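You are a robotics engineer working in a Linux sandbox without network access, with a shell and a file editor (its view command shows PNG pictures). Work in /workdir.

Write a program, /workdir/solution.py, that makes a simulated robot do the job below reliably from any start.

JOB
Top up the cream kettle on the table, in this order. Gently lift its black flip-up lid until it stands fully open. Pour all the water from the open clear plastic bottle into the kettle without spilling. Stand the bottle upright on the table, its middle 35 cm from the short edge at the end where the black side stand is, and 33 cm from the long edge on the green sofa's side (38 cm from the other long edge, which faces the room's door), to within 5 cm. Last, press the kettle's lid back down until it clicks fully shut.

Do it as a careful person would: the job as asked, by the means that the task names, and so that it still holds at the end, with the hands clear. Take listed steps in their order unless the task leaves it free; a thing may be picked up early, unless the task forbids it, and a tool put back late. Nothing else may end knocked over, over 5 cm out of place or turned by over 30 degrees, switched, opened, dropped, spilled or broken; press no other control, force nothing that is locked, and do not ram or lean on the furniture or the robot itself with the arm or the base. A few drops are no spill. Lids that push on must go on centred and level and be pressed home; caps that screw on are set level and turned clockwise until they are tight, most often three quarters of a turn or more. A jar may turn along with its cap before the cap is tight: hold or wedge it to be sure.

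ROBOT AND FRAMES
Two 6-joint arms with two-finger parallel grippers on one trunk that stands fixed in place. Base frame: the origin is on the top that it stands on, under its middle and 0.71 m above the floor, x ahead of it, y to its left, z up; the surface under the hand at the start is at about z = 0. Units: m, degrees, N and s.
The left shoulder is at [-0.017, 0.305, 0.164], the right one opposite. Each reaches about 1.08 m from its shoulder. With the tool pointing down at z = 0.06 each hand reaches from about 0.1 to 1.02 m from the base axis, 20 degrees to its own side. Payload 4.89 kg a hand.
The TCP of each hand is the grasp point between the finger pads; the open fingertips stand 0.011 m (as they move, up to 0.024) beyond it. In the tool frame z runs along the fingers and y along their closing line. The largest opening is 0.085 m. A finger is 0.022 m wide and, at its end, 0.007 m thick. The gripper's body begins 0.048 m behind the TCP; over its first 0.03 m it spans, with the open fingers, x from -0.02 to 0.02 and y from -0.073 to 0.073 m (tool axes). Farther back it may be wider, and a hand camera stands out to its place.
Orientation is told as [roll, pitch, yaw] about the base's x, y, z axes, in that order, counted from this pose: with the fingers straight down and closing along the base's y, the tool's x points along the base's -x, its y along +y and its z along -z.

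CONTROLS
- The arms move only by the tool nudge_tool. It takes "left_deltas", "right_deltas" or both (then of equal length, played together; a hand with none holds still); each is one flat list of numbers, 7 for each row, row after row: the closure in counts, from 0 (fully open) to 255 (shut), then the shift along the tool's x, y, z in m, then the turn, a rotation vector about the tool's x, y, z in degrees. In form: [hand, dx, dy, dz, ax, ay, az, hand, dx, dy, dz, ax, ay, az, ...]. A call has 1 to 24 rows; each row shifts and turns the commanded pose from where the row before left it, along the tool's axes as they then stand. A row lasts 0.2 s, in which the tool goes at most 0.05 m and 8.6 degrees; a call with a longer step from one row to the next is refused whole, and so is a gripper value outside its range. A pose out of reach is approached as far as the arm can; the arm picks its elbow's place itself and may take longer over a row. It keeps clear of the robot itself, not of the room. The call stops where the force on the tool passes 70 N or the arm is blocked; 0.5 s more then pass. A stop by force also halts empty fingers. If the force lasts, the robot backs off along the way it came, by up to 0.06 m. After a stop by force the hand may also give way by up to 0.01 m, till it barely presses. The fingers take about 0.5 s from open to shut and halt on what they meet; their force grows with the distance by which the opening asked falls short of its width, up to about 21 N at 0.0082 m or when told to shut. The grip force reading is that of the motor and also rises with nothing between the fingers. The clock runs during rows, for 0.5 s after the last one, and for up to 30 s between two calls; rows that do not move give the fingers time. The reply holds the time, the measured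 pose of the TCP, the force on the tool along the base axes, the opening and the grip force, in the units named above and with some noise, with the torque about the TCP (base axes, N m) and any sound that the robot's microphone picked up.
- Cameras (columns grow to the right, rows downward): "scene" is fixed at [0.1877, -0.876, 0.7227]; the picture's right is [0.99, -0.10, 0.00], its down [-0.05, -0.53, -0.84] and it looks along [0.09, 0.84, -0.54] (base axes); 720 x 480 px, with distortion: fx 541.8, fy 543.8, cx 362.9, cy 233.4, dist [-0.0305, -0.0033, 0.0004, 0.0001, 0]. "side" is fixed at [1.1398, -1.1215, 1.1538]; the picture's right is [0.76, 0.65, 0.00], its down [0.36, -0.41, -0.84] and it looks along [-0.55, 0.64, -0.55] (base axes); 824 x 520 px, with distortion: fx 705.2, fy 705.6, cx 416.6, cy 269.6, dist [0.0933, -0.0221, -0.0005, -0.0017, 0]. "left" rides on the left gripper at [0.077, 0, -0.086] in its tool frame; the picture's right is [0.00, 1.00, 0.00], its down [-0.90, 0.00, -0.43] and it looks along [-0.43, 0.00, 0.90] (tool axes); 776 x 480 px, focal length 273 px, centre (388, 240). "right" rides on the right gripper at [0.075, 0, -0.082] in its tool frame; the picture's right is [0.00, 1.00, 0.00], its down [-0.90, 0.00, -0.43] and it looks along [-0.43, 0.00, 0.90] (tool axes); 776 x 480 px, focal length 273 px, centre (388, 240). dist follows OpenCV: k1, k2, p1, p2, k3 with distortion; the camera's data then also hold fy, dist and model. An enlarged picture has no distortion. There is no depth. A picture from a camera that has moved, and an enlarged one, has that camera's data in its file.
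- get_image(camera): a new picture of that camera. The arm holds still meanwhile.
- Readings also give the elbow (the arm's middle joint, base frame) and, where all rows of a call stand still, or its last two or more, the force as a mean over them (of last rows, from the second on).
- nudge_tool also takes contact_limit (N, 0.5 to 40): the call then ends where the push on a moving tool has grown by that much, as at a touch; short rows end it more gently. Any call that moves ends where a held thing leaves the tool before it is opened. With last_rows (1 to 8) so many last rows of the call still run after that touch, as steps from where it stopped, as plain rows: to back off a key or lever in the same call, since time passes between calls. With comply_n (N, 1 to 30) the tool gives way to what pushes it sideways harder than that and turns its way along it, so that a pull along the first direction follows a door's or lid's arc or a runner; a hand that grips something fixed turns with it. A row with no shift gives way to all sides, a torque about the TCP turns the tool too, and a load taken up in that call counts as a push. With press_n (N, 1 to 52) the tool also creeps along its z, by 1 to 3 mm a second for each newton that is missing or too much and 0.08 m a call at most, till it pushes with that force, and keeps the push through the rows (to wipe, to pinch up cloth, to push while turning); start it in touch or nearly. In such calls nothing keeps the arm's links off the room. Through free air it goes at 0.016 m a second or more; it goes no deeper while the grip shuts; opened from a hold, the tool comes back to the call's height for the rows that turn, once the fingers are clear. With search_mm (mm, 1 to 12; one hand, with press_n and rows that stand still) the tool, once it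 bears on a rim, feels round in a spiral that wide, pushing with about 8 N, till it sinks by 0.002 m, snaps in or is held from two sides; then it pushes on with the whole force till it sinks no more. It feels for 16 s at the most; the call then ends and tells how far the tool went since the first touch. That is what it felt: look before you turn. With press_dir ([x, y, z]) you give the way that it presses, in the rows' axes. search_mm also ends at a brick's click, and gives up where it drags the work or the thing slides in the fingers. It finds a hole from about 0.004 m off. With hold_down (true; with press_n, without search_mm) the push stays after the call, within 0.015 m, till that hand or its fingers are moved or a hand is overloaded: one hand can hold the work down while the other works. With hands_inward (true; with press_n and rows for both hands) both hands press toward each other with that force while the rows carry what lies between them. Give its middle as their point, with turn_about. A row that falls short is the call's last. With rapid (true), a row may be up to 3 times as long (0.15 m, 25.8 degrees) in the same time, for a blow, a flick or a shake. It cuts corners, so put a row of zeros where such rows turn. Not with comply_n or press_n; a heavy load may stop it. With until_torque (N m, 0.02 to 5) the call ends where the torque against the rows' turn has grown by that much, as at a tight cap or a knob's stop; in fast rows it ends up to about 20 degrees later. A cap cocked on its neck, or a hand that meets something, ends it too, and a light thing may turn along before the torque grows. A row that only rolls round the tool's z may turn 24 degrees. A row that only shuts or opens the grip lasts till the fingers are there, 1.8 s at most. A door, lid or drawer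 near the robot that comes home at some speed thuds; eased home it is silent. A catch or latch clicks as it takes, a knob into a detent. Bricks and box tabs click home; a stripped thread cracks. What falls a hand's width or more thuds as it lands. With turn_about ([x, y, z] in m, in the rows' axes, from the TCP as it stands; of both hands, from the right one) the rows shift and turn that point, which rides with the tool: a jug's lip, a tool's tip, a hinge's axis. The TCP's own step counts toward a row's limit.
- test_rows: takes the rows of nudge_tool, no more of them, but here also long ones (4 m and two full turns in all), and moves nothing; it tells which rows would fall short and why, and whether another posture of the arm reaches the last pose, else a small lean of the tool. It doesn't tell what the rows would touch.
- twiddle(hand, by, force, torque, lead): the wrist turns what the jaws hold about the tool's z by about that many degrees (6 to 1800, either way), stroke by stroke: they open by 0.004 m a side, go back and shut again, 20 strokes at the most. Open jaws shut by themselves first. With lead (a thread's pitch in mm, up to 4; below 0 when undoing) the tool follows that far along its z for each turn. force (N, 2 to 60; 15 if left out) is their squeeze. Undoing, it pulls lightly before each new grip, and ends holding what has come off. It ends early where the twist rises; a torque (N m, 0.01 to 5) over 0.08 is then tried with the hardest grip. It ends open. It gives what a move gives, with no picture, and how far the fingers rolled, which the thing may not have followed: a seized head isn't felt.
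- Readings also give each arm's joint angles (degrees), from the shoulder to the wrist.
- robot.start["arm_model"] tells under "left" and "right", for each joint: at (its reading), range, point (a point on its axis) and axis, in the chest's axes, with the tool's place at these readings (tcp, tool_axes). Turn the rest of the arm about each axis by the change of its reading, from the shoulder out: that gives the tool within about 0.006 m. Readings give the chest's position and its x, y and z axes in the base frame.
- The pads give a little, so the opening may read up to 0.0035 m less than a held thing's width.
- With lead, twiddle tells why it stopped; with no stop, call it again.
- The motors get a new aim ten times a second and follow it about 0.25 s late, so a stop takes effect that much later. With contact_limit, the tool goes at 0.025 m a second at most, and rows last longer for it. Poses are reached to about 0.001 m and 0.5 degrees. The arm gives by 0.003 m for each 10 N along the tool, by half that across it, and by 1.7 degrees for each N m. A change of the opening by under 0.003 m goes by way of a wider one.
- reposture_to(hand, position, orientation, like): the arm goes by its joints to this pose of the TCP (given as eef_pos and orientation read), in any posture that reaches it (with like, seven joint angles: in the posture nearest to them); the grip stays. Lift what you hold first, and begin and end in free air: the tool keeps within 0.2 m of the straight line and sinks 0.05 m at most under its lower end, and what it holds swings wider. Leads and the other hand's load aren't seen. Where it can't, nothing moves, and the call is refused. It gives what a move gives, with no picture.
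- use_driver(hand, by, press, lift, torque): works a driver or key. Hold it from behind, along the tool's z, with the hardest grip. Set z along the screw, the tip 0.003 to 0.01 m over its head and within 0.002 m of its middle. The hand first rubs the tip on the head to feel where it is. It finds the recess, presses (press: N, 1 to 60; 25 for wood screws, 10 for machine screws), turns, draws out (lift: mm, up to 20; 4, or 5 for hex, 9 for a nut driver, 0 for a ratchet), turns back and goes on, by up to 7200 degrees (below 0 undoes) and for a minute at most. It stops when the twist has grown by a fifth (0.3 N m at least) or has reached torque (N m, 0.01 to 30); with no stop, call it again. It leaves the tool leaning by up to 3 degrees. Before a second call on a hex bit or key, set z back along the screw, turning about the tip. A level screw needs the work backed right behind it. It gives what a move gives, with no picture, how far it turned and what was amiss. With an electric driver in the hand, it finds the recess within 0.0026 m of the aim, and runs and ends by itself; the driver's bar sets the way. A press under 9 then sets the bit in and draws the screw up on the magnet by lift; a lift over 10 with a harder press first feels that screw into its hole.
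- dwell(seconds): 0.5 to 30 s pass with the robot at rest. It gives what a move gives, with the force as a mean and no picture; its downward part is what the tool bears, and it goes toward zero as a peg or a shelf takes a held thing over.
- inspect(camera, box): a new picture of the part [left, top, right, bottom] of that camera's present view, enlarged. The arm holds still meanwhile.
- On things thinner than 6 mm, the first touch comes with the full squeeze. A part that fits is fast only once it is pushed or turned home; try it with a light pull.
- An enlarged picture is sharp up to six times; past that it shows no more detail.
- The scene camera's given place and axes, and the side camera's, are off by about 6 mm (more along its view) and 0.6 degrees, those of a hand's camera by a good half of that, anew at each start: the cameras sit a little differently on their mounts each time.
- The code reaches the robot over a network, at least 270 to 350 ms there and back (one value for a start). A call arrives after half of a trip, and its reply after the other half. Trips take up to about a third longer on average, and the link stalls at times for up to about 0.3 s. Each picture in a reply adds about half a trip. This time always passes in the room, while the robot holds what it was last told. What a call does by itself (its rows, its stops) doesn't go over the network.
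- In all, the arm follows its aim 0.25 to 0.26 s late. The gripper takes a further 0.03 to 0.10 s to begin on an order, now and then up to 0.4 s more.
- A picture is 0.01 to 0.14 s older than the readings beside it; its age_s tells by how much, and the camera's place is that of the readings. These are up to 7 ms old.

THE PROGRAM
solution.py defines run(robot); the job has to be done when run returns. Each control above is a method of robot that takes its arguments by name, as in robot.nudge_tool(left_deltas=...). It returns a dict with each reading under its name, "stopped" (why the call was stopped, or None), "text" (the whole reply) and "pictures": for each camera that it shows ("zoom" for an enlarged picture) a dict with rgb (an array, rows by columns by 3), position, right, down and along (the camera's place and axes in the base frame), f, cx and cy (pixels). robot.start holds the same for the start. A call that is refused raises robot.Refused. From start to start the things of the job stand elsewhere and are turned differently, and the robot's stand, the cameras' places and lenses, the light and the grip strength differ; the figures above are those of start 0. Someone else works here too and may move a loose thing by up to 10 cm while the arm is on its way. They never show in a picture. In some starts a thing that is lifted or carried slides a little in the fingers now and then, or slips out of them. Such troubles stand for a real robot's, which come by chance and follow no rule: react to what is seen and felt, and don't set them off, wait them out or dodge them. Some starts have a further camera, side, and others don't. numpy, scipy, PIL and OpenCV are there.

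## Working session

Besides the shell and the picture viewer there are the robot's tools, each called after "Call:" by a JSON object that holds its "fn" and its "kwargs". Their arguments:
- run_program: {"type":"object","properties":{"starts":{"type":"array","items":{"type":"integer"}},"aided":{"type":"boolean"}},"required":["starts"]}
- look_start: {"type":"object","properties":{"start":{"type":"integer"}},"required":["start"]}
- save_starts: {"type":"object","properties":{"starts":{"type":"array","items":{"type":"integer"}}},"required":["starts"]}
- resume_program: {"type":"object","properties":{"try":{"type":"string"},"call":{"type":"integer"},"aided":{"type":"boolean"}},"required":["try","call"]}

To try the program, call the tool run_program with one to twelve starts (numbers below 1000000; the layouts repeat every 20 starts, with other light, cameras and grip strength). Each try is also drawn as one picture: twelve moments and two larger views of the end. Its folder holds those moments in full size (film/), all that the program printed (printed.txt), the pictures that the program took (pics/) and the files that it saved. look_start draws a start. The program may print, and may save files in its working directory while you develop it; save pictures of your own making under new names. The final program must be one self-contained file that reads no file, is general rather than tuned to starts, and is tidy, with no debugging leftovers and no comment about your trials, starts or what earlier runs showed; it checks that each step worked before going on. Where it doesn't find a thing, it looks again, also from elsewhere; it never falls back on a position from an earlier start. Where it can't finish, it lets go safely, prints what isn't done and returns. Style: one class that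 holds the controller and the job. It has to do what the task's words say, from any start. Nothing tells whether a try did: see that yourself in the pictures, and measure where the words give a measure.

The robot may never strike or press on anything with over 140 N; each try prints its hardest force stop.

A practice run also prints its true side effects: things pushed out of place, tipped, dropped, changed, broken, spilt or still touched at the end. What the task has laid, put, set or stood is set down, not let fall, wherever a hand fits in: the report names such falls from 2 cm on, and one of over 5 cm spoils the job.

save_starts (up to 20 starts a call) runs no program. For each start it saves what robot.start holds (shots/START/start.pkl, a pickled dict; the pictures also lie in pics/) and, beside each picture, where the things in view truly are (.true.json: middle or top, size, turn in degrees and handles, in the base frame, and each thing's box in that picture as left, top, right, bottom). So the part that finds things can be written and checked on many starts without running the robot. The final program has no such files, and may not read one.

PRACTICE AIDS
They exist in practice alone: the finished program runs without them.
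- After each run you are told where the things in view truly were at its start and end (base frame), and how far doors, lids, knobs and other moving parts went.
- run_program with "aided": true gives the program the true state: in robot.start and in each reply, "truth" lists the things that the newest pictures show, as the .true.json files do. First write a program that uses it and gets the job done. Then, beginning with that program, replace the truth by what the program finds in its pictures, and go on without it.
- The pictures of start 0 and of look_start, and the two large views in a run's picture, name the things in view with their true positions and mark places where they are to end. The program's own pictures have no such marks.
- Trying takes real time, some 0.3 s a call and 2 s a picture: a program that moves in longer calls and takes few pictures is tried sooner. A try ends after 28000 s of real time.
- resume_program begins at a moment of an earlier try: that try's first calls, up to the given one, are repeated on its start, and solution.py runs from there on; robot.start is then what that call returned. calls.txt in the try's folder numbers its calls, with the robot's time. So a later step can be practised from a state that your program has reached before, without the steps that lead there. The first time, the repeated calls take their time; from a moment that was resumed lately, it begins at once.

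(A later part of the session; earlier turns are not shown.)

```bash
cd /workdir && ls -la . src runs && cat src/p1_geom.py
```

```text
.:
total 116
drwxr-xr-x  8 agent agent  4096 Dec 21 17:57 .
drwxr-xr-x 22 root  root   4096 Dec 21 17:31 ..
-rw-r--r--  1 agent agent   946 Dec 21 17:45 base0.py
-rw-r--r--  1 agent agent  1621 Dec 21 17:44 cam.py
-rw-r--r--  1 agent agent  1164 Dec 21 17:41 kin.py
-rw-r--r--  1 agent agent   717 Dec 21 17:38 lst.py
-rw-r--r--  1 agent agent   530 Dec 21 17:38 mont.py
drwxr-xr-x  2 agent agent  4096 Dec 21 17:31 pics
drwxr-xr-x 11 agent agent  4096 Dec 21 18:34 runs
-rw-r--r--  1 agent agent   635 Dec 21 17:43 sheet.py
drwxr-xr-x 22 agent agent  4096 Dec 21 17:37 shots
-rw-r--r--  1 agent agent 41802 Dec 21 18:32 solution.py
drwxr-xr-x  2 agent agent  4096 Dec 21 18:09 src
drwxr-xr-x  3 agent agent  4096 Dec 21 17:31 start0
-rw-r--r--  1 agent agent   580 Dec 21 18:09 t.py
-rw-r--r--  1 agent agent   539 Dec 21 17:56 truth.py
drwxr-xr-x  2 agent agent  4096 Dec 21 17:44 v
-rw-r--r--  1 agent agent   809 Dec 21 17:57 why.py

runs:
total 44
drwxr-xr-x 11 agent agent 4096 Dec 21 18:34 .
drwxr-xr-x  8 agent agent 4096 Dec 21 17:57 ..
drwxr-xr-x  4 agent agent 4096 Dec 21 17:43 002_start1
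drwxr-xr-x  4 agent agent 4096 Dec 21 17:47 003_start1
drwxr-xr-x  4 agent agent 4096 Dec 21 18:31 004_start1
drwxr-xr-x  4 agent agent 4096 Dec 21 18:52 005_start0
drwxr-xr-x  4 agent agent 4096 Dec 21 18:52 005_start2
drwxr-xr-x  4 agent agent 4096 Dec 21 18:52 005_start3
drwxr-xr-x  4 agent agent 4096 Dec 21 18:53 005_start4
drwxr-xr-x  4 agent agent 4096 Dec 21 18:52 005_start5
drwxr-xr-x  4 agent agent 4096 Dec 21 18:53 005_start6

src:
total 60
drwxr-xr-x 2 agent agent  4096 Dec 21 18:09 .
drwxr-xr-x 8 agent agent  4096 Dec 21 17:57 ..
-rw-r--r-- 1 agent agent  2970 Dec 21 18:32 dev_truth.py
-rw-r--r-- 1 agent agent 12717 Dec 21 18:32 p1_geom.py
-rw-r--r-- 1 agent agent 16786 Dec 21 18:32 p3_class.py
-rw-r--r-- 1 agent agent  9329 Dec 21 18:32 p5_job.py
"""Top up the kettle: lift its lid, pour the bottle into it, stand the bottle at its place, shut the lid.

Lengths are in metres, angles in degrees, poses are 4 x 4 matrices in the base frame.
"""
import cv2
import numpy as np
from scipy.spatial.distance import cdist
from scipy.spatial.transform import Rotation

X, Y, Z = np.eye(3)

# The right arm; the left one is its mirror image.
OTHER = {'left': 'right', 'right': 'left'}
MIRROR = {'left': np.array([1., -1., 1.]), 'right': np.ones(3)}
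ARM_BASE = np.array([0.06, -0.42, 0.164])
UPPER_ARM, FOREARM, WRIST_OFFSET, WRIST, TOOL = 0.425, 0.392, 0.134, 0.1, 0.242
JOINT_LOW = np.array([-100., -70., 16., -60., 20., -170.])
JOINT_HIGH = np.array([130., 100., 156., 265., 160., 170.])
JOINT_WEIGHT = np.array([1.0, 1.0, 0.8, 0.5, 0.4, 0.25])
FOLDED = np.array([-15., 48., 33., 90.])
HAND_DOWN = np.diag([-1., 1., -1., 1.])
HAND_CAMERA = np.array([0.077, 0., -0.086])
FULL_OPENING = 0.085
MARGIN = 0.02

# The kettle: origin under the middle of its lid, x toward its handle.
RIM_HEIGHT, LID_RADIUS, LID_CUT = 0.196, 0.058, -0.044
HINGE = np.array([0.058, 0., 0.199])
KNOB = np.array([-0.016, 0., 0.222])
KNOB_WIDTH, KNOB_DEPTH = 0.024, 0.015
LID_OPEN = 82.

# The bottle: origin at the middle of its foot.
BOTTLE_HEIGHT, BOTTLE_RADIUS, MOUTH_RADIUS = 0.213, 0.032, 0.012
GRASP_HEIGHT, GRASP_SLOPES, CARRY_HEIGHT = 0.08, (12., 24.), 0.035

# The table: origin at the corner between the sofa's side and the side stand's end.
TABLE_OUTLINE = np.array([[0., 0.], [0.54, 0.], [0.71, 0.15], [0.71, 1.39], [0.54, 1.54], [0., 1.54]])
GOAL_ON_TABLE = np.array([0.33, 0.35, 0.])

# A pour: the bottle's tilt, its lip's distance before the kettle's middle, and the lip's height.
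POUR = np.array([[0, 0.140, 0.330], [20, 0.095, 0.315], [40, 0.050, 0.295], [55, 0.024, 0.278], [70, 0.020, 0.256],
                 [80, 0.020, 0.243], [90, 0.020, 0.232], [105, 0.018, 0.222], [122, 0.016, 0.218]])
DRY_TILT, LAST_TILT = 55., POUR[-1, 0]


def shift(x=0., y=0., z=0.):
    """Poses that shift by these amounts; the arguments broadcast."""
    offset = np.stack(np.broadcast_arrays(x, y, z), -1)
    pose = np.tile(np.eye(4), offset.shape[:-1] + (1, 1))
    pose[..., :3, 3] = offset
    return pose


def spin(axis, degrees):
    """Poses that turn about an axis by these angles."""
    angle = np.radians(np.asarray(degrees, float))[..., None, None]
    cross = np.cross(np.eye(3), axis)
    pose = np.tile(np.eye(4), angle.shape[:-2] + (1, 1))
    pose[..., :3, :3] += np.sin(angle) * cross + (1 - np.cos(angle)) * cross @ cross
    return pose


def standing(x, y, yaw=0.):
    """The pose of a thing that stands on the table."""
    return shift(x, y) @ spin(Z, yaw)


def apply(pose, points):
    """Points given in a pose's axes, in the base frame."""
    points = np.asarray(points, float)
    moved = np.atleast_2d(points) @ np.swapaxes(pose[..., :3, :3], -1, -2) + pose[..., None, :3, 3]
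    return moved[..., 0, :] if points.ndim == 1 else moved


def unit(vectors):
    return vectors / np.maximum(np.linalg.norm(vectors, axis=-1, keepdims=True), 1e-12)


def wrap(degrees, low=-180.):
    return (degrees - low) % 360. + low


def combinations(*values):
    """Every combination of the values, as one flat array for each argument."""
    return [grid.ravel() for grid in np.meshgrid(*values, indexing='ij')]


def lid_pose(angle):
    """What opening the lid by this angle does to its points, in the kettle's axes."""
    return shift(*HINGE) @ spin(Y, angle) @ shift(*-HINGE)


def knob_grasp(angle, lean, roll):
    """The tool on the knob in the kettle's axes: closing along the hinge, leaning toward the handle."""
    knob = np.moveaxis(apply(lid_pose(angle), KNOB), -1, 0)
    return shift(*knob) @ spin(Y, lean) @ HAND_DOWN @ spin(Z, roll) @ shift(z=-KNOB_DEPTH)


def bottle_grasp(slope):
    """The tool on the bottle in the bottle's axes: pointing along x and this much down, camera on top."""
    return shift(z=GRASP_HEIGHT) @ spin(Y, 90. + slope) @ spin(Z, 180.) @ shift(z=-0.003)


def pouring(tilt, twist):
    """The bottle's poses in a pour along +x over the origin, turned by twist about its own axis."""
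    before, height = (np.interp(tilt, POUR[:, 0], column) for column in POUR.T[1:])
    return shift(-before, 0., height) @ spin(Y, tilt) @ shift(-MOUTH_RADIUS, 0., -BOTTLE_HEIGHT) @ spin(Z, twist)


def arm_chain(joints):
    """The right arm's elbow, forearm end, wrist centre, and the axes that the links lie along."""
    q = np.radians(joints)[..., None]
    out = np.cos(q[:, 0]) * X + np.sin(q[:, 0]) * Y
    across = np.cross(Z, out)
    forearm, hand = q[:, 1] + q[:, 2], q[:, 1] + q[:, 2] - q[:, 3]
    elbow = ARM_BASE + UPPER_ARM * (np.sin(q[:, 1]) * out + np.cos(q[:, 1]) * Z)
    end = elbow + FOREARM * (np.sin(forearm) * out + np.cos(forearm) * Z)
    link = np.cos(hand) * out - np.sin(hand) * Z
    tool_z = np.cos(q[:, 4]) * across - np.sin(q[:, 4]) * np.cross(link, across)
    tool_x = -np.cos(q[:, 5]) * link - np.sin(q[:, 5]) * np.cross(tool_z, link)
    return elbow, end, end + WRIST_OFFSET * across + WRIST * link, across, link, tool_x, tool_z


def forward(hand, joints):
    """The tool's poses at these rows of joint angles."""
    _, _, wrist, _, _, tool_x, tool_z = (v * MIRROR[hand] for v in arm_chain(np.atleast_2d(joints)))
    pose = shift(*(wrist + TOOL * tool_z).T)
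    pose[:, :3, :3] = np.stack([tool_x, np.cross(tool_z, tool_x), tool_z], -1)
    return pose


def inverse(hand, poses):
    """Joint angles for these tool poses, elbow up and wrist unflipped; NaN where there are none."""
    tool_x, tool_z, tip = (poses[..., :3, i] * MIRROR[hand] for i in (0, 2, 3))
    wrist = tip - TOOL * tool_z - ARM_BASE
    dot = lambda a, b: np.sum(a * b, -1)
    with np.errstate(invalid='ignore', divide='ignore'):
        q1 = np.arctan2(wrist[..., 1], wrist[..., 0]) - np.arcsin(WRIST_OFFSET / np.hypot(wrist[..., 0], wrist[..., 1]))
        out = np.cos(q1)[..., None] * X + np.sin(q1)[..., None] * Y
        q5 = np.arccos(dot(tool_z, np.cross(Z, out)))
        pitch = np.arctan2(-dot(tool_z, out), -tool_z[..., 2])
        link = np.cos(pitch)[..., None] * out - np.sin(pitch)[..., None] * Z
        reach, height = dot(wrist - WRIST * link, out), (wrist - WRIST * link)[..., 2]
        q3 = np.arccos((reach ** 2 + height ** 2 - UPPER_ARM ** 2 - FOREARM ** 2) / (2 * UPPER_ARM * FOREARM))
        q2 = np.arctan2(reach, height) - np.arctan2(FOREARM * np.sin(q3), UPPER_ARM + FOREARM * np.cos(q3))
        q6 = np.arctan2(-dot(tool_x, np.cross(tool_z, link)), -dot(tool_x, link))
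        joints = np.degrees(np.stack([q1, q2, q3, q2 + q3 - pitch, q5, q6], -1))
        joints = wrap(joints, (JOINT_LOW + JOINT_HIGH) / 2 - 180.)
        joints[~np.all((joints >= JOINT_LOW) & (joints <= JOINT_HIGH), -1)] = np.nan
    return joints


def stiffness(joints):
    """By how many degrees the elbow or the wrist comes too near to straight for easy steering."""
    return np.maximum(42. - np.nan_to_num(np.minimum(joints[..., 2], joints[..., 4])), 0.)


def arm_balls(hand, joints, opening, load=None):
    """Balls that wrap the arm: centres for each row of joint angles, radii, and the part each belongs to.

    load is the pose of a held bottle in the tool's axes.
    """
    joints = np.atleast_2d(joints)
    elbow, end, wrist, across, link, _, tool_z = arm_chain(joints)
    base, up = np.broadcast_to(ARM_BASE, elbow.shape), np.broadcast_to(Z, elbow.shape)
    links = [('base', base, up, (-0.13, -0.06, 0.01), 0.06),
             ('shoulder', base, across, (0.06, 0.11, 0.157), 0.055),
             ('upper', base + 0.138 * across, elbow - base, np.linspace(0.12, 0.9, 8), 0.047),
             ('elbow', elbow, across, (0.01, 0.08, 0.15), 0.064),
             ('forearm', elbow + 0.007 * across, end - elbow, np.linspace(0.17, 0.9, 8), 0.045),
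             ('wrist 1', end, across, (-0.012, 0.04, 0.09), 0.046),
             ('wrist 2', wrist, link, (-0.115, -0.06), 0.046),
             ('wrist 3', wrist, tool_z, (-0.015, 0.03, 0.075), 0.046)]
    balls = [(part, (origin + along * way) * MIRROR[hand], radius)
             for part, origin, way, places, radius in links for along in places]
    on_tool = [('hand', (0., 0., -0.125), 0.044), ('hand', (0., 0., -0.085), 0.042),
               ('hand', (0.08, 0., -0.095), 0.026), ('hand', (0.05, 0., -0.11), 0.015),
               ('hand', (-0.04, 0., -0.093), 0.028)]
    for side in (-1, 1):
        on_tool += [('hand', (0., side * 0.052, -0.078), 0.022), ('hand', (0., side * (0.014 + opening / 2), -0.04), 0.022),
                    ('hand', (0., side * (0.005 + opening / 2), -0.012), 0.014),
                    ('hand', (0., side * (0.004 + opening / 2), 0.008), 0.014)]
    if load is not None:
        on_tool += [('load', apply(load, height * Z), radius) for height, radius in
                    ((0.025, 0.035), (0.06, 0.034), (0.09, 0.034), (0.12, 0.033), (0.15, 0.027), (0.175, 0.019), (0.2, 0.016))]
    tool = forward(hand, joints)
    balls += [(part, apply(tool, point), radius) for part, point, radius in on_tool]
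    parts, centres, radii = zip(*balls)
    return np.stack(centres, 1), np.array(radii), np.array(parts)


def cylinder_distance(points, start, end, radius):
    """How far the points lie outside a cylinder."""
    start, end = np.asarray(start), np.asarray(end)
    length = np.linalg.norm(end - start)
    offset = points - (start + end) / 2
    along = offset @ ((end - start) / length)
    radial = np.sqrt(np.maximum(np.einsum('...i,...i', offset, offset) - along ** 2, 0.)) - radius
    axial = np.abs(along) - length / 2
    return np.hypot(np.maximum(radial, 0.), np.maximum(axial, 0.)) + np.minimum(np.maximum(radial, axial), 0.)


def find_route(start, goal, low, high, weight, is_free, rng):
    """A short free path between two states, as closely spaced states; None if none is found.

    A random tree grows from each end till the two meet; then the path is straightened.
    """
    def line(a, b):
        return np.linspace(a, b, int(np.linalg.norm((b - a) * weight) / 1.5) + 2)

    def grow(tree, toward):
        nearest = min(tree, key=lambda path: np.linalg.norm((path[-1] - toward) * weight))
        states = line(nearest[-1], toward)
        blocked = np.flatnonzero(~is_free(states))
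        reached = states[1:max(blocked[0] - 1, 0)] if len(blocked) else states[1:]
        if len(reached):
            tree.append(np.vstack([nearest, reached]))
        return len(reached) > 0, len(blocked) == 0

    def connect():
        trees = [start[None]], [goal[None]]
        for attempt in range(500):
            own, far = trees[attempt % 2], trees[1 - attempt % 2]
            toward = own[rng.integers(len(own))][-1] + rng.normal(size=len(start)) * 18. / weight
            if grow(own, np.clip(toward, low, high))[0] and grow(far, own[-1][-1])[1]:
                return straighten(np.vstack([trees[0][-1], trees[1][-1][-2::-1]]))
        return None

    def straighten(path):
        for _ in range(70):
            first, last = np.sort(rng.choice(len(path), 2, replace=False))
            cut = line(path[first], path[last])
            if len(cut) < last - first + 1 and is_free(cut).all():
                path = np.vstack([path[:first], cut, path[last + 1:]])
        return path

    if is_free(line(start, goal)).all():
        return line(start, goal)
    path = connect()
    return path if path is None else min((way for way in (path, connect(), connect()) if way is not None), key=len)


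def eased_rows(poses, step, turn):
    """Rows of shifts and turns that lead through the poses, in calls that start and end softly."""
    def difference(a, b):
        relative = np.linalg.inv(a) @ b
        return relative[:, :3, 3], Rotation.from_matrix(relative[:, :3, :3]).as_rotvec(degrees=True)

    shifts, turns = difference(poses[:-1], poses[1:])
    effort = np.maximum(np.linalg.norm(shifts, axis=1) / step, np.linalg.norm(turns, axis=1) / turn) + 1e-6
    marks = np.concatenate([[0.], np.cumsum(effort)])
    calls = int(marks[-1] / 20) + 1
    count = int(marks[-1] / calls) + 4
    speeds = np.minimum(1., np.minimum(np.arange(1, count + 1), np.arange(count, 0, -1)) / 3)
    stops = np.concatenate([[0.], np.cumsum(np.tile(speeds, calls))])
    place = np.interp(stops / stops[-1] * marks[-1], marks, np.arange(len(poses)))
    index = np.minimum(place.astype(int), len(poses) - 2)
    share = (place - index)[:, None]
    between = shift(*(share * shifts[index]).T)
    between[:, :3, :3] = Rotation.from_rotvec(share * turns[index], degrees=True).as_matrix()
    samples = poses[index] @ between
    return np.split(np.hstack(difference(samples[:-1], samples[1:])), calls)
```

```bash
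cd /workdir && cat src/p3_class.py
```

```text
class KettleJob:
    """Drives the two arms, keeps what is known of the room, and does the job."""

    def __init__(self, robot):
        self.robot = robot
        self.state = robot.start
        self.rng = np.random.default_rng(0)
        self.opening = {hand: FULL_OPENING for hand in OTHER}
        self.load = {hand: None for hand in OTHER}
        self.aim = {}
        self.sounds = []
        self.table = self.kettle = self.bottle = None
        self.lid = 0.

    # ---- Readings and moves

    def pose(self, hand):
        pose = shift(*self.state[hand + '_eef_pos'])
        pose[:3, :3] = Rotation.from_euler('xyz', self.state[hand + '_orientation'], degrees=True).as_matrix()
        return pose @ HAND_DOWN

    def joints(self, hand):
        return np.delete(self.state[hand + '_joint angles'], 2)

    def nudge(self, hand, rows, **options):
        """Plays rows of shifts and turns with the present grip; tells whether the call was stopped."""
        closure = round(255 * (1 - self.opening[hand] / FULL_OPENING))
        flat = [float(value) for row in rows for value in (closure, *row)]
        self.state = self.robot.nudge_tool(**{hand + '_deltas': flat}, **options)
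        self.sounds += [line for line in self.state['text'].lower().splitlines() if 'sound' in line]
        return bool(self.state['stopped'])

    def grip(self, hand, opening):
        """Asks for this opening and gives the width that the fingers come to."""
        self.opening[hand] = opening
        self.nudge(hand, np.zeros((3, 6)))
        return self.state[hand + '_width']

    def glide(self, hand, poses, step=0.03, turn=6., touching=False, **options):
        """Leads the tool through the poses; tells whether it was stopped on the way.

        While it touches something the arm gives a little, so the way then starts at the last aim.
        """
        start = self.aim[hand] if touching else self.pose(hand)
        poses = np.concatenate([[start], np.reshape(poses, (-1, 4, 4))])
        for rows in eased_rows(poses, step, turn):
            if self.nudge(hand, rows, **options):
                self.aim[hand] = self.pose(hand)
                return True
        self.aim[hand] = poses[-1]
        return False

    def move(self, hand, poses, **options):
        """A glide through free air, which has to arrive."""
        if self.glide(hand, poses, **options):
            raise RuntimeError(f'the {hand} hand was stopped: {self.state["stopped"]}')
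        if np.linalg.norm((self.pose(hand) - self.aim[hand])[:3, 3]) > 0.015:
            raise RuntimeError(f'the {hand} hand did not arrive')

    def settle(self, hand):
        """Takes out what the last move left of a difference from its aim."""
        self.move(hand, self.aim[hand])

    def force(self, hand, seconds=1.):
        """The mean force on the resting tool."""
        self.state = self.robot.dwell(seconds=seconds)
        return np.array(self.state[hand + '_mean force'])

    # ---- Keeping clear

    def obstacles(self):
        """Cylinders round the things that are known, by name."""
        things = {'mast': [((-0.02, -0.015, 0.), (-0.02, -0.015, 0.1), 0.075),
                           ((-0.03, -0.015, 0.1), (-0.2, -0.015, 0.85), 0.022),
                           ((-0.16, -0.015, 0.76), (-0.16, -0.015, 0.95), 0.1)]}
        if self.kettle is not None:
            kettle = standing(*self.kettle)
            lid = kettle @ lid_pose(self.lid)
            body = [((0, 0, 0), (0, 0, 0.07), 0.078), ((0, 0, 0.07), (0, 0, 0.135), 0.071),
                    ((0, 0, 0.135), (0, 0, RIM_HEIGHT), 0.063), ((-0.057, 0, 0.165), (-0.057, 0, RIM_HEIGHT), 0.026),
                    ((0.12, 0, 0.03), (0.12, 0, 0.19), 0.016), ((0.06, 0, 0.18), (0.12, 0, 0.18), 0.014),
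                    ((0.07, 0, 0.045), (0.12, 0, 0.045), 0.014), ((0.045, -0.082, 0), (0.045, -0.082, 0.035), 0.025)]
            top = [((0, 0, 0.192), (0, 0, 0.208), LID_RADIUS), ((KNOB[0], 0, 0.208), (KNOB[0], 0, 0.229), 0.013)]
            things['kettle'] = [(apply(kettle, a), apply(kettle, b), radius) for a, b, radius in body]
            things['lid'] = [(apply(lid, a), apply(lid, b), radius) for a, b, radius in top]
        if self.bottle is not None:
            things['bottle'] = [((*self.bottle, 0.), (*self.bottle, 0.15), BOTTLE_RADIUS + 0.002),
                                ((*self.bottle, 0.15), (*self.bottle, BOTTLE_HEIGHT), 0.024)]
        if self.table is not None:
            table = standing(*self.table)
            things['sundries'] = [(apply(table, (0., y, 0.04)), apply(table, (0.55, y, 0.04)), 0.1) for y in (-0.12, -0.26, 1.46)]
        return things

    def clearance(self, hand, joints, touch=(), load=None, other=None, opening=FULL_OPENING):
        """The least gap round the arm for each row of joint angles; -1 where a row is out of reach.

        touch names what the hand itself may come near; other are postures of the other arm, if not its present one.
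        """
        joints = np.asarray(joints)
        gaps = np.full(joints.shape[:-1], -1.)
        valid = ~np.isnan(joints[..., 0])
        far = OTHER[hand]
        far_centres, far_radii, _ = arm_balls(far, self.joints(far) if other is None else other, FULL_OPENING, self.load[far])
        far_radii = np.tile(far_radii, len(far_centres))
        things = self.obstacles()
        if load is not None:
            things.pop('bottle', None)
        found = []
        for chunk in np.array_split(joints[valid], valid.sum() * len(far_centres) // 1500 + 1):
            centres, radii, parts = arm_balls(hand, chunk, opening, load)
            among = lambda *names: np.isin(parts, names)
            gap = np.where(among('base', 'load'), 1., centres[..., 2])
            for name, cylinders in things.items():
                checked = ~among('base', 'hand') if name in touch else ~among('base')
                for cylinder in cylinders:
                    gap = np.where(checked, np.minimum(gap, cylinder_distance(centres, *cylinder)), gap)
            to_other = cdist(centres.reshape(-1, 3), far_centres.reshape(-1, 3)) - far_radii - 0.02
            least = (np.minimum(gap, to_other.min(1).reshape(gap.shape)) - radii).min(1)
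            for outer, inner in ((among('wrist 2', 'wrist 3', 'hand', 'load'), among('base', 'shoulder', 'upper')),
                                 (among('hand', 'load'), among('elbow', 'forearm', 'wrist 1'))):
                apart = np.linalg.norm(centres[:, outer, None] - centres[:, None, inner], axis=-1)
                least = np.minimum(least, (apart - radii[outer, None] - radii[inner]).min((1, 2)))
            _, _, wrist, across, *_ = arm_chain(chunk)
            ahead = np.sum((wrist - ARM_BASE) * np.cross(across, Z), -1)
            found.append(np.minimum(least, ahead - 0.07))
        gaps[valid] = np.concatenate(found)
        return gaps

    def judge(self, hand, poses, **options):
        """Joint angles and least gap for each row of poses; a row that the arm can't run smoothly gets -1."""
        joints = inverse(hand, poses)
        joints[~(np.abs(np.diff(joints, axis=-2)) < 70.).all((-1, -2))] = np.nan
        return joints, self.clearance(hand, joints, **options).min(-1)

    def folded(self, hand):
        """The posture that keeps an arm high and out of the way without swinging its shoulder."""
        joints = self.joints(hand)
        return np.array([joints[0], *FOLDED, np.clip(joints[5], -160., 160.)])

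    def travel(self, hand, goals):
        """Takes the empty hand to the first of these postures that it finds a way to; gives its index or None."""
        start = self.joints(hand)
        for index, goal in enumerate(np.reshape(goals, (-1, 6))[:4]):
            if np.abs(goal - start).max() < 1.:
                return index
            margin = min(MARGIN + 0.005, self.clearance(hand, [start, goal]).min() - 0.002)
            path = find_route(start, goal, JOINT_LOW, JOINT_HIGH, JOINT_WEIGHT,
                              lambda joints: self.clearance(hand, joints) > margin, self.rng)
            if path is not None:
                self.move(hand, forward(hand, path[1:]), step=0.035, turn=7.5)
                return index
        return None

    def fold(self, hand):
        if self.travel(hand, self.folded(hand)) is None:
            raise RuntimeError(f'no free way to fold the {hand} arm')

    def carry(self, hand, goal):
        """Carries the upright bottle to a pose, low where the way is free; tells whether it found a way."""
        grasp = np.linalg.inv(self.load[hand])
        tool = lambda states: shift(*states.T[:3]) @ spin(Z, states.T[3]) @ grasp

        def gaps(states):
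            joints = inverse(hand, tool(states))
            joints[1:][~(np.abs(np.diff(joints, axis=0)) < 20.).all(1)] = np.nan
            return self.clearance(hand, joints, load=self.load[hand])

        ends = [np.array([*pose[:3, 3], wrap(np.degrees(np.arctan2(pose[1, 0], pose[0, 0])), 0.)])
                for pose in (self.pose(hand) @ self.load[hand], goal)]
        margin = min(MARGIN + 0.005, *(gaps(end[None])[0] - 0.002 for end in ends))
        if margin < 0:
            return False
        path = find_route(*ends, np.array([0.1, -0.65, CARRY_HEIGHT, 0.]), np.array([0.62, 0.5, 0.3, 360.]),
                          np.array([150., 150., 250., 0.4]), lambda states: gaps(states) > margin, self.rng)
        if path is not None:
            self.move(hand, tool(path), step=0.022, turn=5.)
        return path is not None

    # ---- Choosing how to reach

    def effort(self, hand, joints, near=None):
        """How far these postures are from another, by default the arm's present one."""
        change = joints - (self.joints(hand) if near is None else near)
        return np.nan_to_num(np.linalg.norm(change * JOINT_WEIGHT, axis=-1), nan=1e3)

    def viewpoints(self, hand, target, distances, slants, near=None, other=None):
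        """Postures from which the hand's camera has a free view of a point, the handiest first."""
        distance, slant, side, roll = combinations(distances, slants, np.arange(0, 360, 30), np.arange(0, 360, 30))
        poses = (shift(*target) @ spin(Z, side) @ spin(Y, slant) @ shift(z=distance) @ HAND_DOWN @ spin(Z, roll)
                 @ spin(Y, 12.) @ shift(*-HAND_CAMERA))
        joints = inverse(hand, poses)
        gaps = self.clearance(hand, joints, other=other)
        far = OTHER[hand]
        centres, radii, parts = arm_balls(far, self.joints(far) if other is None else other, FULL_OPENING, self.load[far])
        centres, radii = centres[:, parts != 'load'].reshape(-1, 3), np.tile(radii[parts != 'load'], len(centres))
        sight = np.asarray(target) + np.linspace(0.2, 1., 12)[:, None, None] * (apply(poses, HAND_CAMERA) - target)
        view = (cdist(sight.reshape(-1, 3), centres) - radii).min(1).reshape(12, -1).min(0)
        cost = self.effort(hand, joints, near) + 0.5 * np.abs(slant - slants[0]) + 200 * np.abs(distance - distances[0]) \
            - 1500 * np.minimum(gaps, 0.04) - 1500 * np.minimum(view, 0.06)
        return joints[[i for i in np.argsort(cost) if gaps[i] > MARGIN and view[i] > 0.01]]

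    def plan_lid(self, shutting):
        """Ways to swing the lid by its knob, the best first: hand, leans at shut and at open, and roll."""
        angles = np.array([0., 0., 20., 40., 60., LID_OPEN, LID_OPEN])
        backs = shift(z=[-0.09, 0., 0., 0., 0., 0., -0.07])
        ways = []
        for hand in OTHER:
            for rank, leans in enumerate(((0., 45.), (0., 30.), (15., 50.), (-15., 20.), (0., 15.), (-25., 10.))):
                for roll in (0., 180.):
                    poses = standing(*self.kettle) @ knob_grasp(angles, np.interp(angles, (0., LID_OPEN), leans), roll) @ backs
                    joints, gap = self.judge(hand, poses, touch=('lid', 'kettle'), other=self.folded(OTHER[hand]), opening=0.05)
                    if gap > MARGIN / 2:
                        first = joints[-1 if shutting else 0]
                        ways.append((25 * rank + 0.2 * self.effort(hand, first) - 4000 * min(gap, 0.035), hand, leans, roll))
        return [way[1:] for way in sorted(ways)]

    def plan_stand(self, hand, place, grasp):
        """Ways to take or leave the bottle at a place, the best first: cost, heading and the posture before it."""
        headings = np.arange(0., 360., 7.5)
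        tool = (standing(*place, headings) @ grasp)[:, None]
        other = self.folded(OTHER[hand])
        kept, self.bottle = self.bottle, place
        joints, empty = self.judge(hand, tool @ shift(z=[-0.12, -0.06, 0.]), touch=('bottle',), other=other)
        self.bottle = kept
        _, laden = self.judge(hand, shift(z=[0., CARRY_HEIGHT]) @ tool, load=np.linalg.inv(grasp), other=other)
        gaps = np.minimum(empty, laden + 0.008)
        cost = 2000 * np.maximum(0.035 - gaps, 0.) + stiffness(joints).max(-1) + 0.1 * np.abs(headings - 180.)
        return [(cost[i], headings[i], joints[i, 0]) for i in np.argsort(cost) if gaps[i] > 0.6 * MARGIN]

    def pour_poses(self, heading, twist, tilt):
        """The bottle's poses in a pour along a heading, over the part of the kettle's mouth that the lid leaves free."""
        return standing(*apply(standing(*self.kettle), (-0.005, 0., 0.))[:2], heading) @ pouring(tilt, twist)

    def pour_path(self, course, tilts):
        """The bottle's poses at these tilts, for a course: a heading and a twist for each row of POUR."""
        return self.pour_poses(*(np.interp(tilts, POUR[:, 0], angles) for angles in course), tilts)

    def plan_pour(self, hand, grasp):
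        """Ways to pour with a grasp, the best first: cost and course.

        Heading and twist may change by a notch from one tilt to the next; the heading only before water runs.
        """
        notches = np.arange(0., 360., 15.)
        setting = dict(load=np.linalg.inv(grasp), other=self.folded(OTHER[hand]), opening=2 * BOTTLE_RADIUS)
        joints = inverse(hand, self.pour_poses(notches[:, None, None], notches[:, None], POUR[:, 0]) @ grasp)
        gaps = self.clearance(hand, joints, **setting)
        cost = 1500 * np.maximum(0.018 - gaps, 0.) + 0.3 * stiffness(joints) + 3 * np.cos(np.radians(notches[:, None])) ** 2
        cost[gaps < 0.55 * MARGIN] = np.inf
        total, choices = cost[..., 0], []
        if self.load[hand] is not None:
            total = total + 0.25 * self.effort(hand, joints[:, :, 0])
        for level in range(1, len(POUR)):
            steps = [(a, b) for a in (0, -1, 1) for b in (0, -1, 1) if a == 0 or POUR[level, 0] <= DRY_TILT]
            totals = []
            for step in steps:
                jump = np.abs(np.roll(joints[:, :, level - 1], step, (0, 1)) - joints[:, :, level]).max(-1)
                totals.append(np.roll(total, step, (0, 1)) + 5 * np.abs(step).sum() + np.where(jump < 60., 0.05 * jump, np.inf))
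            total = np.min(totals, 0) + cost[..., level]
            choices.append(np.array(steps)[np.argmin(totals, 0)])
        ways = []
        for end in np.argsort(total, None)[:12]:
            if np.isfinite(total.flat[end]):
                cells = [np.array(np.unravel_index(end, total.shape))]
                for choice in reversed(choices):
                    cells.insert(0, cells[0] - choice[tuple(cells[0] % len(notches))])
                course = 15. * np.transpose(cells)
                if self.judge(hand, self.pour_path(course, np.linspace(0., LAST_TILT, 42)) @ grasp, **setting)[1] > 0.45 * MARGIN:
                    ways.append((total.flat[end], course))
        return ways

    def choose_grasp(self, places, pours=None):
        """The best hand and slope that serve at all these places, and for pouring if its costs are given; or None."""
        ways = []
        for hand in OTHER:
            for slope in GRASP_SLOPES:
                if pours is None or (hand, slope) in pours:
                    stands = [self.plan_stand(hand, place, bottle_grasp(slope)) for place in places]
                    if all(stands):
                        cost = sum(way[0][0] for way in stands) + (pours[hand, slope] if pours else 0.)
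                        ways.append((cost + slope, hand, slope))
        return min(ways)[1:] if ways else None

    def goal(self):
        return apply(standing(*self.table), GOAL_ON_TABLE)[:2]

    def spare_places(self):
        """Places on the table where the bottle could change hands, those between the arms first."""
        places = np.transpose(combinations((0.42, 0.34, 0.5), (-0.1, 0., -0.2, 0.1, -0.3, 0.2)))
        return [place for place in sorted(places, key=lambda place: abs(place[1] + 0.08) + abs(place[0] - 0.42))
                if np.linalg.norm(place - self.kettle[:2]) > 0.22 and place[0] < self.table[0] + 0.63]
```

```bash
cd /workdir && cat src/p5_job.py src/dev_truth.py
```

```text
    # ---- The lid

    def knob_pose(self, way, angle):
        _, leans, roll = way
        return standing(*self.kettle) @ knob_grasp(angle, np.interp(angle, (0., LID_OPEN), leans), roll)

    def take_knob(self, shutting):
        """Pinches the lid's knob, looking at it again at each stage of the way; gives the way, or None."""
        for way in self.plan_lid(shutting)[:3]:
            hand = way[0]
            self.fold(OTHER[hand])
            if self.travel(hand, inverse(hand, self.knob_pose(way, self.lid) @ shift(z=-0.09))) is not None:
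                break
        else:
            raise RuntimeError('neither hand has a free way to the lid')
        for back in (0.035, 0.):
            expected = self.knob_pose(way, self.lid)
            if not self.see_kettle(hand) or np.linalg.norm((self.knob_pose(way, self.lid) - expected)[:3]) > 0.2 \
                    or np.linalg.norm((self.knob_pose(way, self.lid) - expected)[:3, 3]) > back / 2 + 0.008:
                self.back_off(hand, 0.09 - 2 * back)
                return None
            if not back:
                self.opening[hand] = 0.05
            self.move(hand, self.knob_pose(way, self.lid) @ shift(z=-back), step=0.012)
        self.settle(hand)
        if abs(self.grip(hand, KNOB_WIDTH - 0.0035) - KNOB_WIDTH) < 0.0022:
            return way
        self.back_off(hand, 0.07)
        return None

    def back_off(self, hand, distance):
        """Opens the fingers and draws the hand back along them."""
        self.grip(hand, FULL_OPENING)
        self.move(hand, self.pose(hand) @ shift(z=-distance), step=0.015)

    def swing_lid(self, way, angles):
        """Leads the pinched knob through these angles, giving way to what pushes across its arc."""
        hand, give, at = way[0], np.zeros(3), self.lid
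        for angle in angles:
            path = self.knob_pose(way, np.linspace(at, angle, 8)[1:])
            if self.glide(hand, shift(*give) @ path, step=0.004, turn=3., touching=True):
                return
            at = angle
            self.lid = float(np.clip(angle, 0., LID_OPEN))
            along = unit((self.knob_pose(way, angle + 1.) - path[-1])[:3, 3])
            force = np.array(self.state[hand + '_force'])
            give = np.clip(give + 0.0002 * (force - (force @ along) * along), -0.006, 0.006)

    def open_lid(self):
        for _ in range(5):
            way = self.take_knob(shutting=False)
            if way:
                self.swing_lid(way, [angle for angle in (8., 22., 36., 50., 64., 76., LID_OPEN + 2.) if angle > self.lid])
                self.back_off(way[0], 0.07)
            if not (way and self.see_kettle(way[0])):
                self.find_kettle()
            if self.lid > LID_OPEN - 4.:
                return
        raise RuntimeError('the lid would not stand open')

    def press_lid(self, way):
        """Presses on the knob with shut fingers; tells whether it then lies as low as on a shut lid."""
        hand = way[0]
        above = standing(*self.kettle) @ knob_grasp(0., way[1][0], way[2])
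        self.move(hand, shift(z=0.03) @ above, step=0.012)
        self.grip(hand, 0.)
        self.glide(hand, shift(z=0.008) @ above, step=0.001, contact_limit=8.)
        height = self.pose(hand)[2, 3] - above[2, 3]
        self.move(hand, shift(z=0.09) @ above, step=0.015)
        self.grip(hand, FULL_OPENING)
        return height < 0.018

    def shut_lid(self):
        self.find_kettle()
        for _ in range(5):
            way = self.take_knob(shutting=True)
            if way:
                self.swing_lid(way, [angle for angle in (68., 54., 40., 26., 12., 4., -1.) if angle < self.lid])
                self.grip(way[0], 0.05)
                if self.press_lid(way) and self.see_kettle(way[0]) and self.lid < 4.:
                    return
            self.find_kettle()
        raise RuntimeError('the lid would not shut')

    # ---- The bottle

    def take_bottle(self, hand, slope):
        """Grips the bottle and lifts it, looking at it again at each stage of the way; tells whether it has it."""
        grasp = bottle_grasp(slope)
        self.fold(OTHER[hand])
        ways = self.plan_stand(hand, self.bottle, grasp)
        if not (ways and self.view_bottle(hand, near=ways[0][2])):
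            return False
        ways = self.plan_stand(hand, self.bottle, grasp)
        chosen = self.travel(hand, [way[2] for way in ways]) if ways else None
        if chosen is None:
            return False
        for back in (0.06, 0.):
            expected = self.bottle
            if not self.see_bottle(hand) or np.linalg.norm(self.bottle - expected) > back / 4 + 0.01:
                if not back:
                    self.back_off(hand, 0.06)
                return False
            self.move(hand, standing(*self.bottle, ways[chosen][1]) @ grasp @ shift(z=-back), step=0.012)
        self.settle(hand)
        self.tare = self.force(hand)
        self.grip(hand, 2 * BOTTLE_RADIUS + 0.008)
        if abs(self.grip(hand, 0.) - 0.059) > 0.008:
            self.back_off(hand, 0.12)
            return False
        self.load[hand], self.bottle = np.linalg.inv(grasp), None
        self.move(hand, shift(z=CARRY_HEIGHT) @ self.aim[hand], step=0.008)
        self.see_load(hand)
        return True

    def weight(self, hand):
        return (self.tare - self.force(hand, 1.5))[2]

    def stand_bottle(self, hand, place):
        """Carries the held bottle to a place and sets it down; tells whether it found a way there."""
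        for _, heading, _ in self.plan_stand(hand, place, np.linalg.inv(self.load[hand]))[:6]:
            if self.carry(hand, shift(z=CARRY_HEIGHT) @ standing(*place, heading)):
                break
        else:
            return False
        self.see_load(hand)
        down = standing(*place, heading) @ np.linalg.inv(self.load[hand])
        self.move(hand, shift(z=0.012) @ down, step=0.006, turn=3.)
        if not self.glide(hand, shift(z=-0.012) @ down, step=0.0012, contact_limit=2.5):
            raise RuntimeError('the bottle did not meet the table')
        self.grip(hand, 2 * BOTTLE_RADIUS + 0.006)
        self.load[hand], self.bottle = None, np.array(place)
        self.back_off(hand, 0.12)
        if not self.see_bottle(hand):
            self.find_bottle()
        return True

    def tilt(self, hand, course, start, end, turn):
        tilts = np.linspace(start, end, int(abs(end - start) / 3) + 2)
        self.move(hand, self.pour_path(course, tilts) @ np.linalg.inv(self.load[hand]), step=0.005 * turn, turn=turn)

    def pour(self, hand):
        """Empties the held bottle into the kettle."""
        watcher = OTHER[hand]
        for _, course in self.plan_pour(hand, np.linalg.inv(self.load[hand])):
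            if self.carry(hand, self.pour_path(course, 0.)):
                break
        else:
            raise RuntimeError('no free way to pour')
        self.see_load(hand)
        postures = inverse(hand, self.pour_path(course, POUR[::2, 0]) @ np.linalg.inv(self.load[hand]))
        self.travel(watcher, self.viewpoints(watcher, (*self.kettle[:2], RIM_HEIGHT), (0.3, 0.4), (20., 35., 50.), other=postures))
        self.see_kettle(watcher)
        self.tilt(hand, course, 0., DRY_TILT, 3.)
        self.see_load(hand)
        self.see_kettle(watcher)
        at = DRY_TILT
        print('weight', self.weight(hand))
        for angle in (75, 85, 95, 105, LAST_TILT):
            self.tilt(hand, course, at, angle, 1.2)
            at = angle
            print(angle, 'weight', self.weight(hand))
            if angle in (85,):
                self.picture(hand)
        print('weight', self.weight(hand), self.weight(hand))
        self.tilt(hand, course, LAST_TILT, 0., 4.)
        print('weight', self.weight(hand))
        self.fold(watcher)

    def move_bottle(self, place):
        way = self.choose_grasp([self.bottle, place])
        if not (way and self.take_bottle(*way)):
            return self.find_bottle()
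        self.stand_bottle(way[0], place)

    def empty_bottle(self):
        for _ in range(6):
            pours = {(hand, slope): ways[0][0] for hand in OTHER for slope in GRASP_SLOPES
                     if (ways := self.plan_pour(hand, bottle_grasp(slope)))}
            way = self.choose_grasp([self.bottle, self.goal()], pours) or self.choose_grasp([self.bottle], pours)
            print('pours', pours, way)
            if way is None:
                self.move_bottle(next(place for place in self.spare_places()
                                      if self.choose_grasp([place], pours) and self.choose_grasp([self.bottle, place])))
                continue
            origin = self.bottle
            if not self.take_bottle(*way):
                self.find_bottle()
                continue
            self.pour(way[0])
            if not self.stand_bottle(way[0], self.goal()):
                self.stand_bottle(way[0], origin)
            return

    def place_bottle(self):
        for _ in range(5):
            if np.linalg.norm(self.bottle - self.goal()) < 0.025:
                return
            self.move_bottle(self.goal())

    def run(self):
        self.survey()
        self.open_lid()
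        self.empty_bottle()
        self.place_bottle()
        self.shut_lid()
        for hand in OTHER:
            self.fold(hand)


import pickle, traceback, builtins
TR=open('trace.txt','w')
def print(*a,**k): builtins.print(*a,file=TR,flush=True)
class Dev(KettleJob):
    log=[]; T={}; tare=0
    def upd(s):
        t=s.state.get('truth') or []
        t=t['things'] if isinstance(t,dict) and 'things' in t else t
        s.T.update({u['name']:u for u in t} if isinstance(t,list) else t)
    def keep(s,tag,name,p):
        p=dict(p); p['png']=cv2.imencode('.png',p.pop('rgb'))[1]
        s.log.append(dict(tag=tag,cam=name,pic=p,T=dict(s.T),state={k:v for k,v in s.state.items() if k not in('pictures','text','truth')},load=dict(s.load)))
    def picture(s,cam,tag='x'):
        r=s.robot.get_image(camera=cam); s.state={**s.state,**r}; s.upd(); s.keep(tag,cam,r['pictures'][cam])
    def nudge(s,hand,rows,**o):
        r=super().nudge(hand,rows,**o); s.upd(); T=s.T; b=T.get('water bottle',{})
        print(' ',s.state['time_s'],hand[0],len(rows),(s.state['stopped'] or '')[:70],s.state[hand+'_force'],s.state[hand+'_width'],'lid',T.get('kettle lid',{}).get('now'),'k',T.get('kettle',{}).get('centre'),'b',b.get('centre'),b.get('tilt'),'' if s.load[hand] is None else np.round(apply(np.linalg.inv(s.pose(hand)),b['centre'])*1000),[l for l in s.state['text'].splitlines() if not l.startswith(('left','right','chest','time_s','stopped'))] or '')
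        return r
    def survey(s):
        s.upd()
        for n,p in s.state['pictures'].items(): s.keep('start',n,p)
        for hand in OTHER:
            wrist=s.pose(hand)@shift(z=-TOOL)
            for a in(32,24,16):
                path=shift(*wrist[:3,3])@spin(Y,np.linspace(0,a,8))@HAND_DOWN@shift(z=TOOL)
                if s.judge(hand,path)[1]>MARGIN: s.move(hand,path); break
            s.picture(hand,'survey')
        s.setk(); s.setb(); print('table',s.T.get('table')); top=s.T['table']['top'] if 'table' in s.T else (0.148,0.02); s.table=(top[0]-0.228,top[1]-0.77,0.)
    def setk(s):
        L=s.T['kettle lid']; yaw=s.T['kettle']['yaw']; s.lid=max(L['now'],0.)
        s.kettle=np.array([*(np.array(L['pivot'][:2])-0.058*np.array([np.cos(np.radians(yaw)),np.sin(np.radians(yaw))])),yaw])
    def setb(s): s.bottle=np.array(s.T['water bottle']['centre'][:2])
    def see_kettle(s,h): s.picture(h,'kettle'); s.setk(); return True
    def see_bottle(s,h): s.picture(h,'bottle'); s.setb(); return True
    def see_load(s,h):
        s.picture(h,'load'); c=s.T['water bottle']['centre']; d=apply(np.linalg.inv(s.pose(h)@s.load[h]),c)-[0,0,.1065]; print('load',np.round(d,4),s.T['water bottle']); s.load[h]=s.load[h]@shift(*d)
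    def find_kettle(s): s.setk()
    def find_bottle(s): s.setb()
    def view_bottle(s,h,near=None):
        s.travel(h,s.viewpoints(h,(*s.bottle,0.1),(0.34,0.4),(35.,20.,50.),near=near)); return s.see_bottle(h)
def run(robot):
    j=Dev(robot)
    try: j.run()
    except Exception: traceback.print_exc(file=TR); builtins.print(traceback.format_exc()[-300:])
    pickle.dump(j.log,open('log.pkl','wb'))
```

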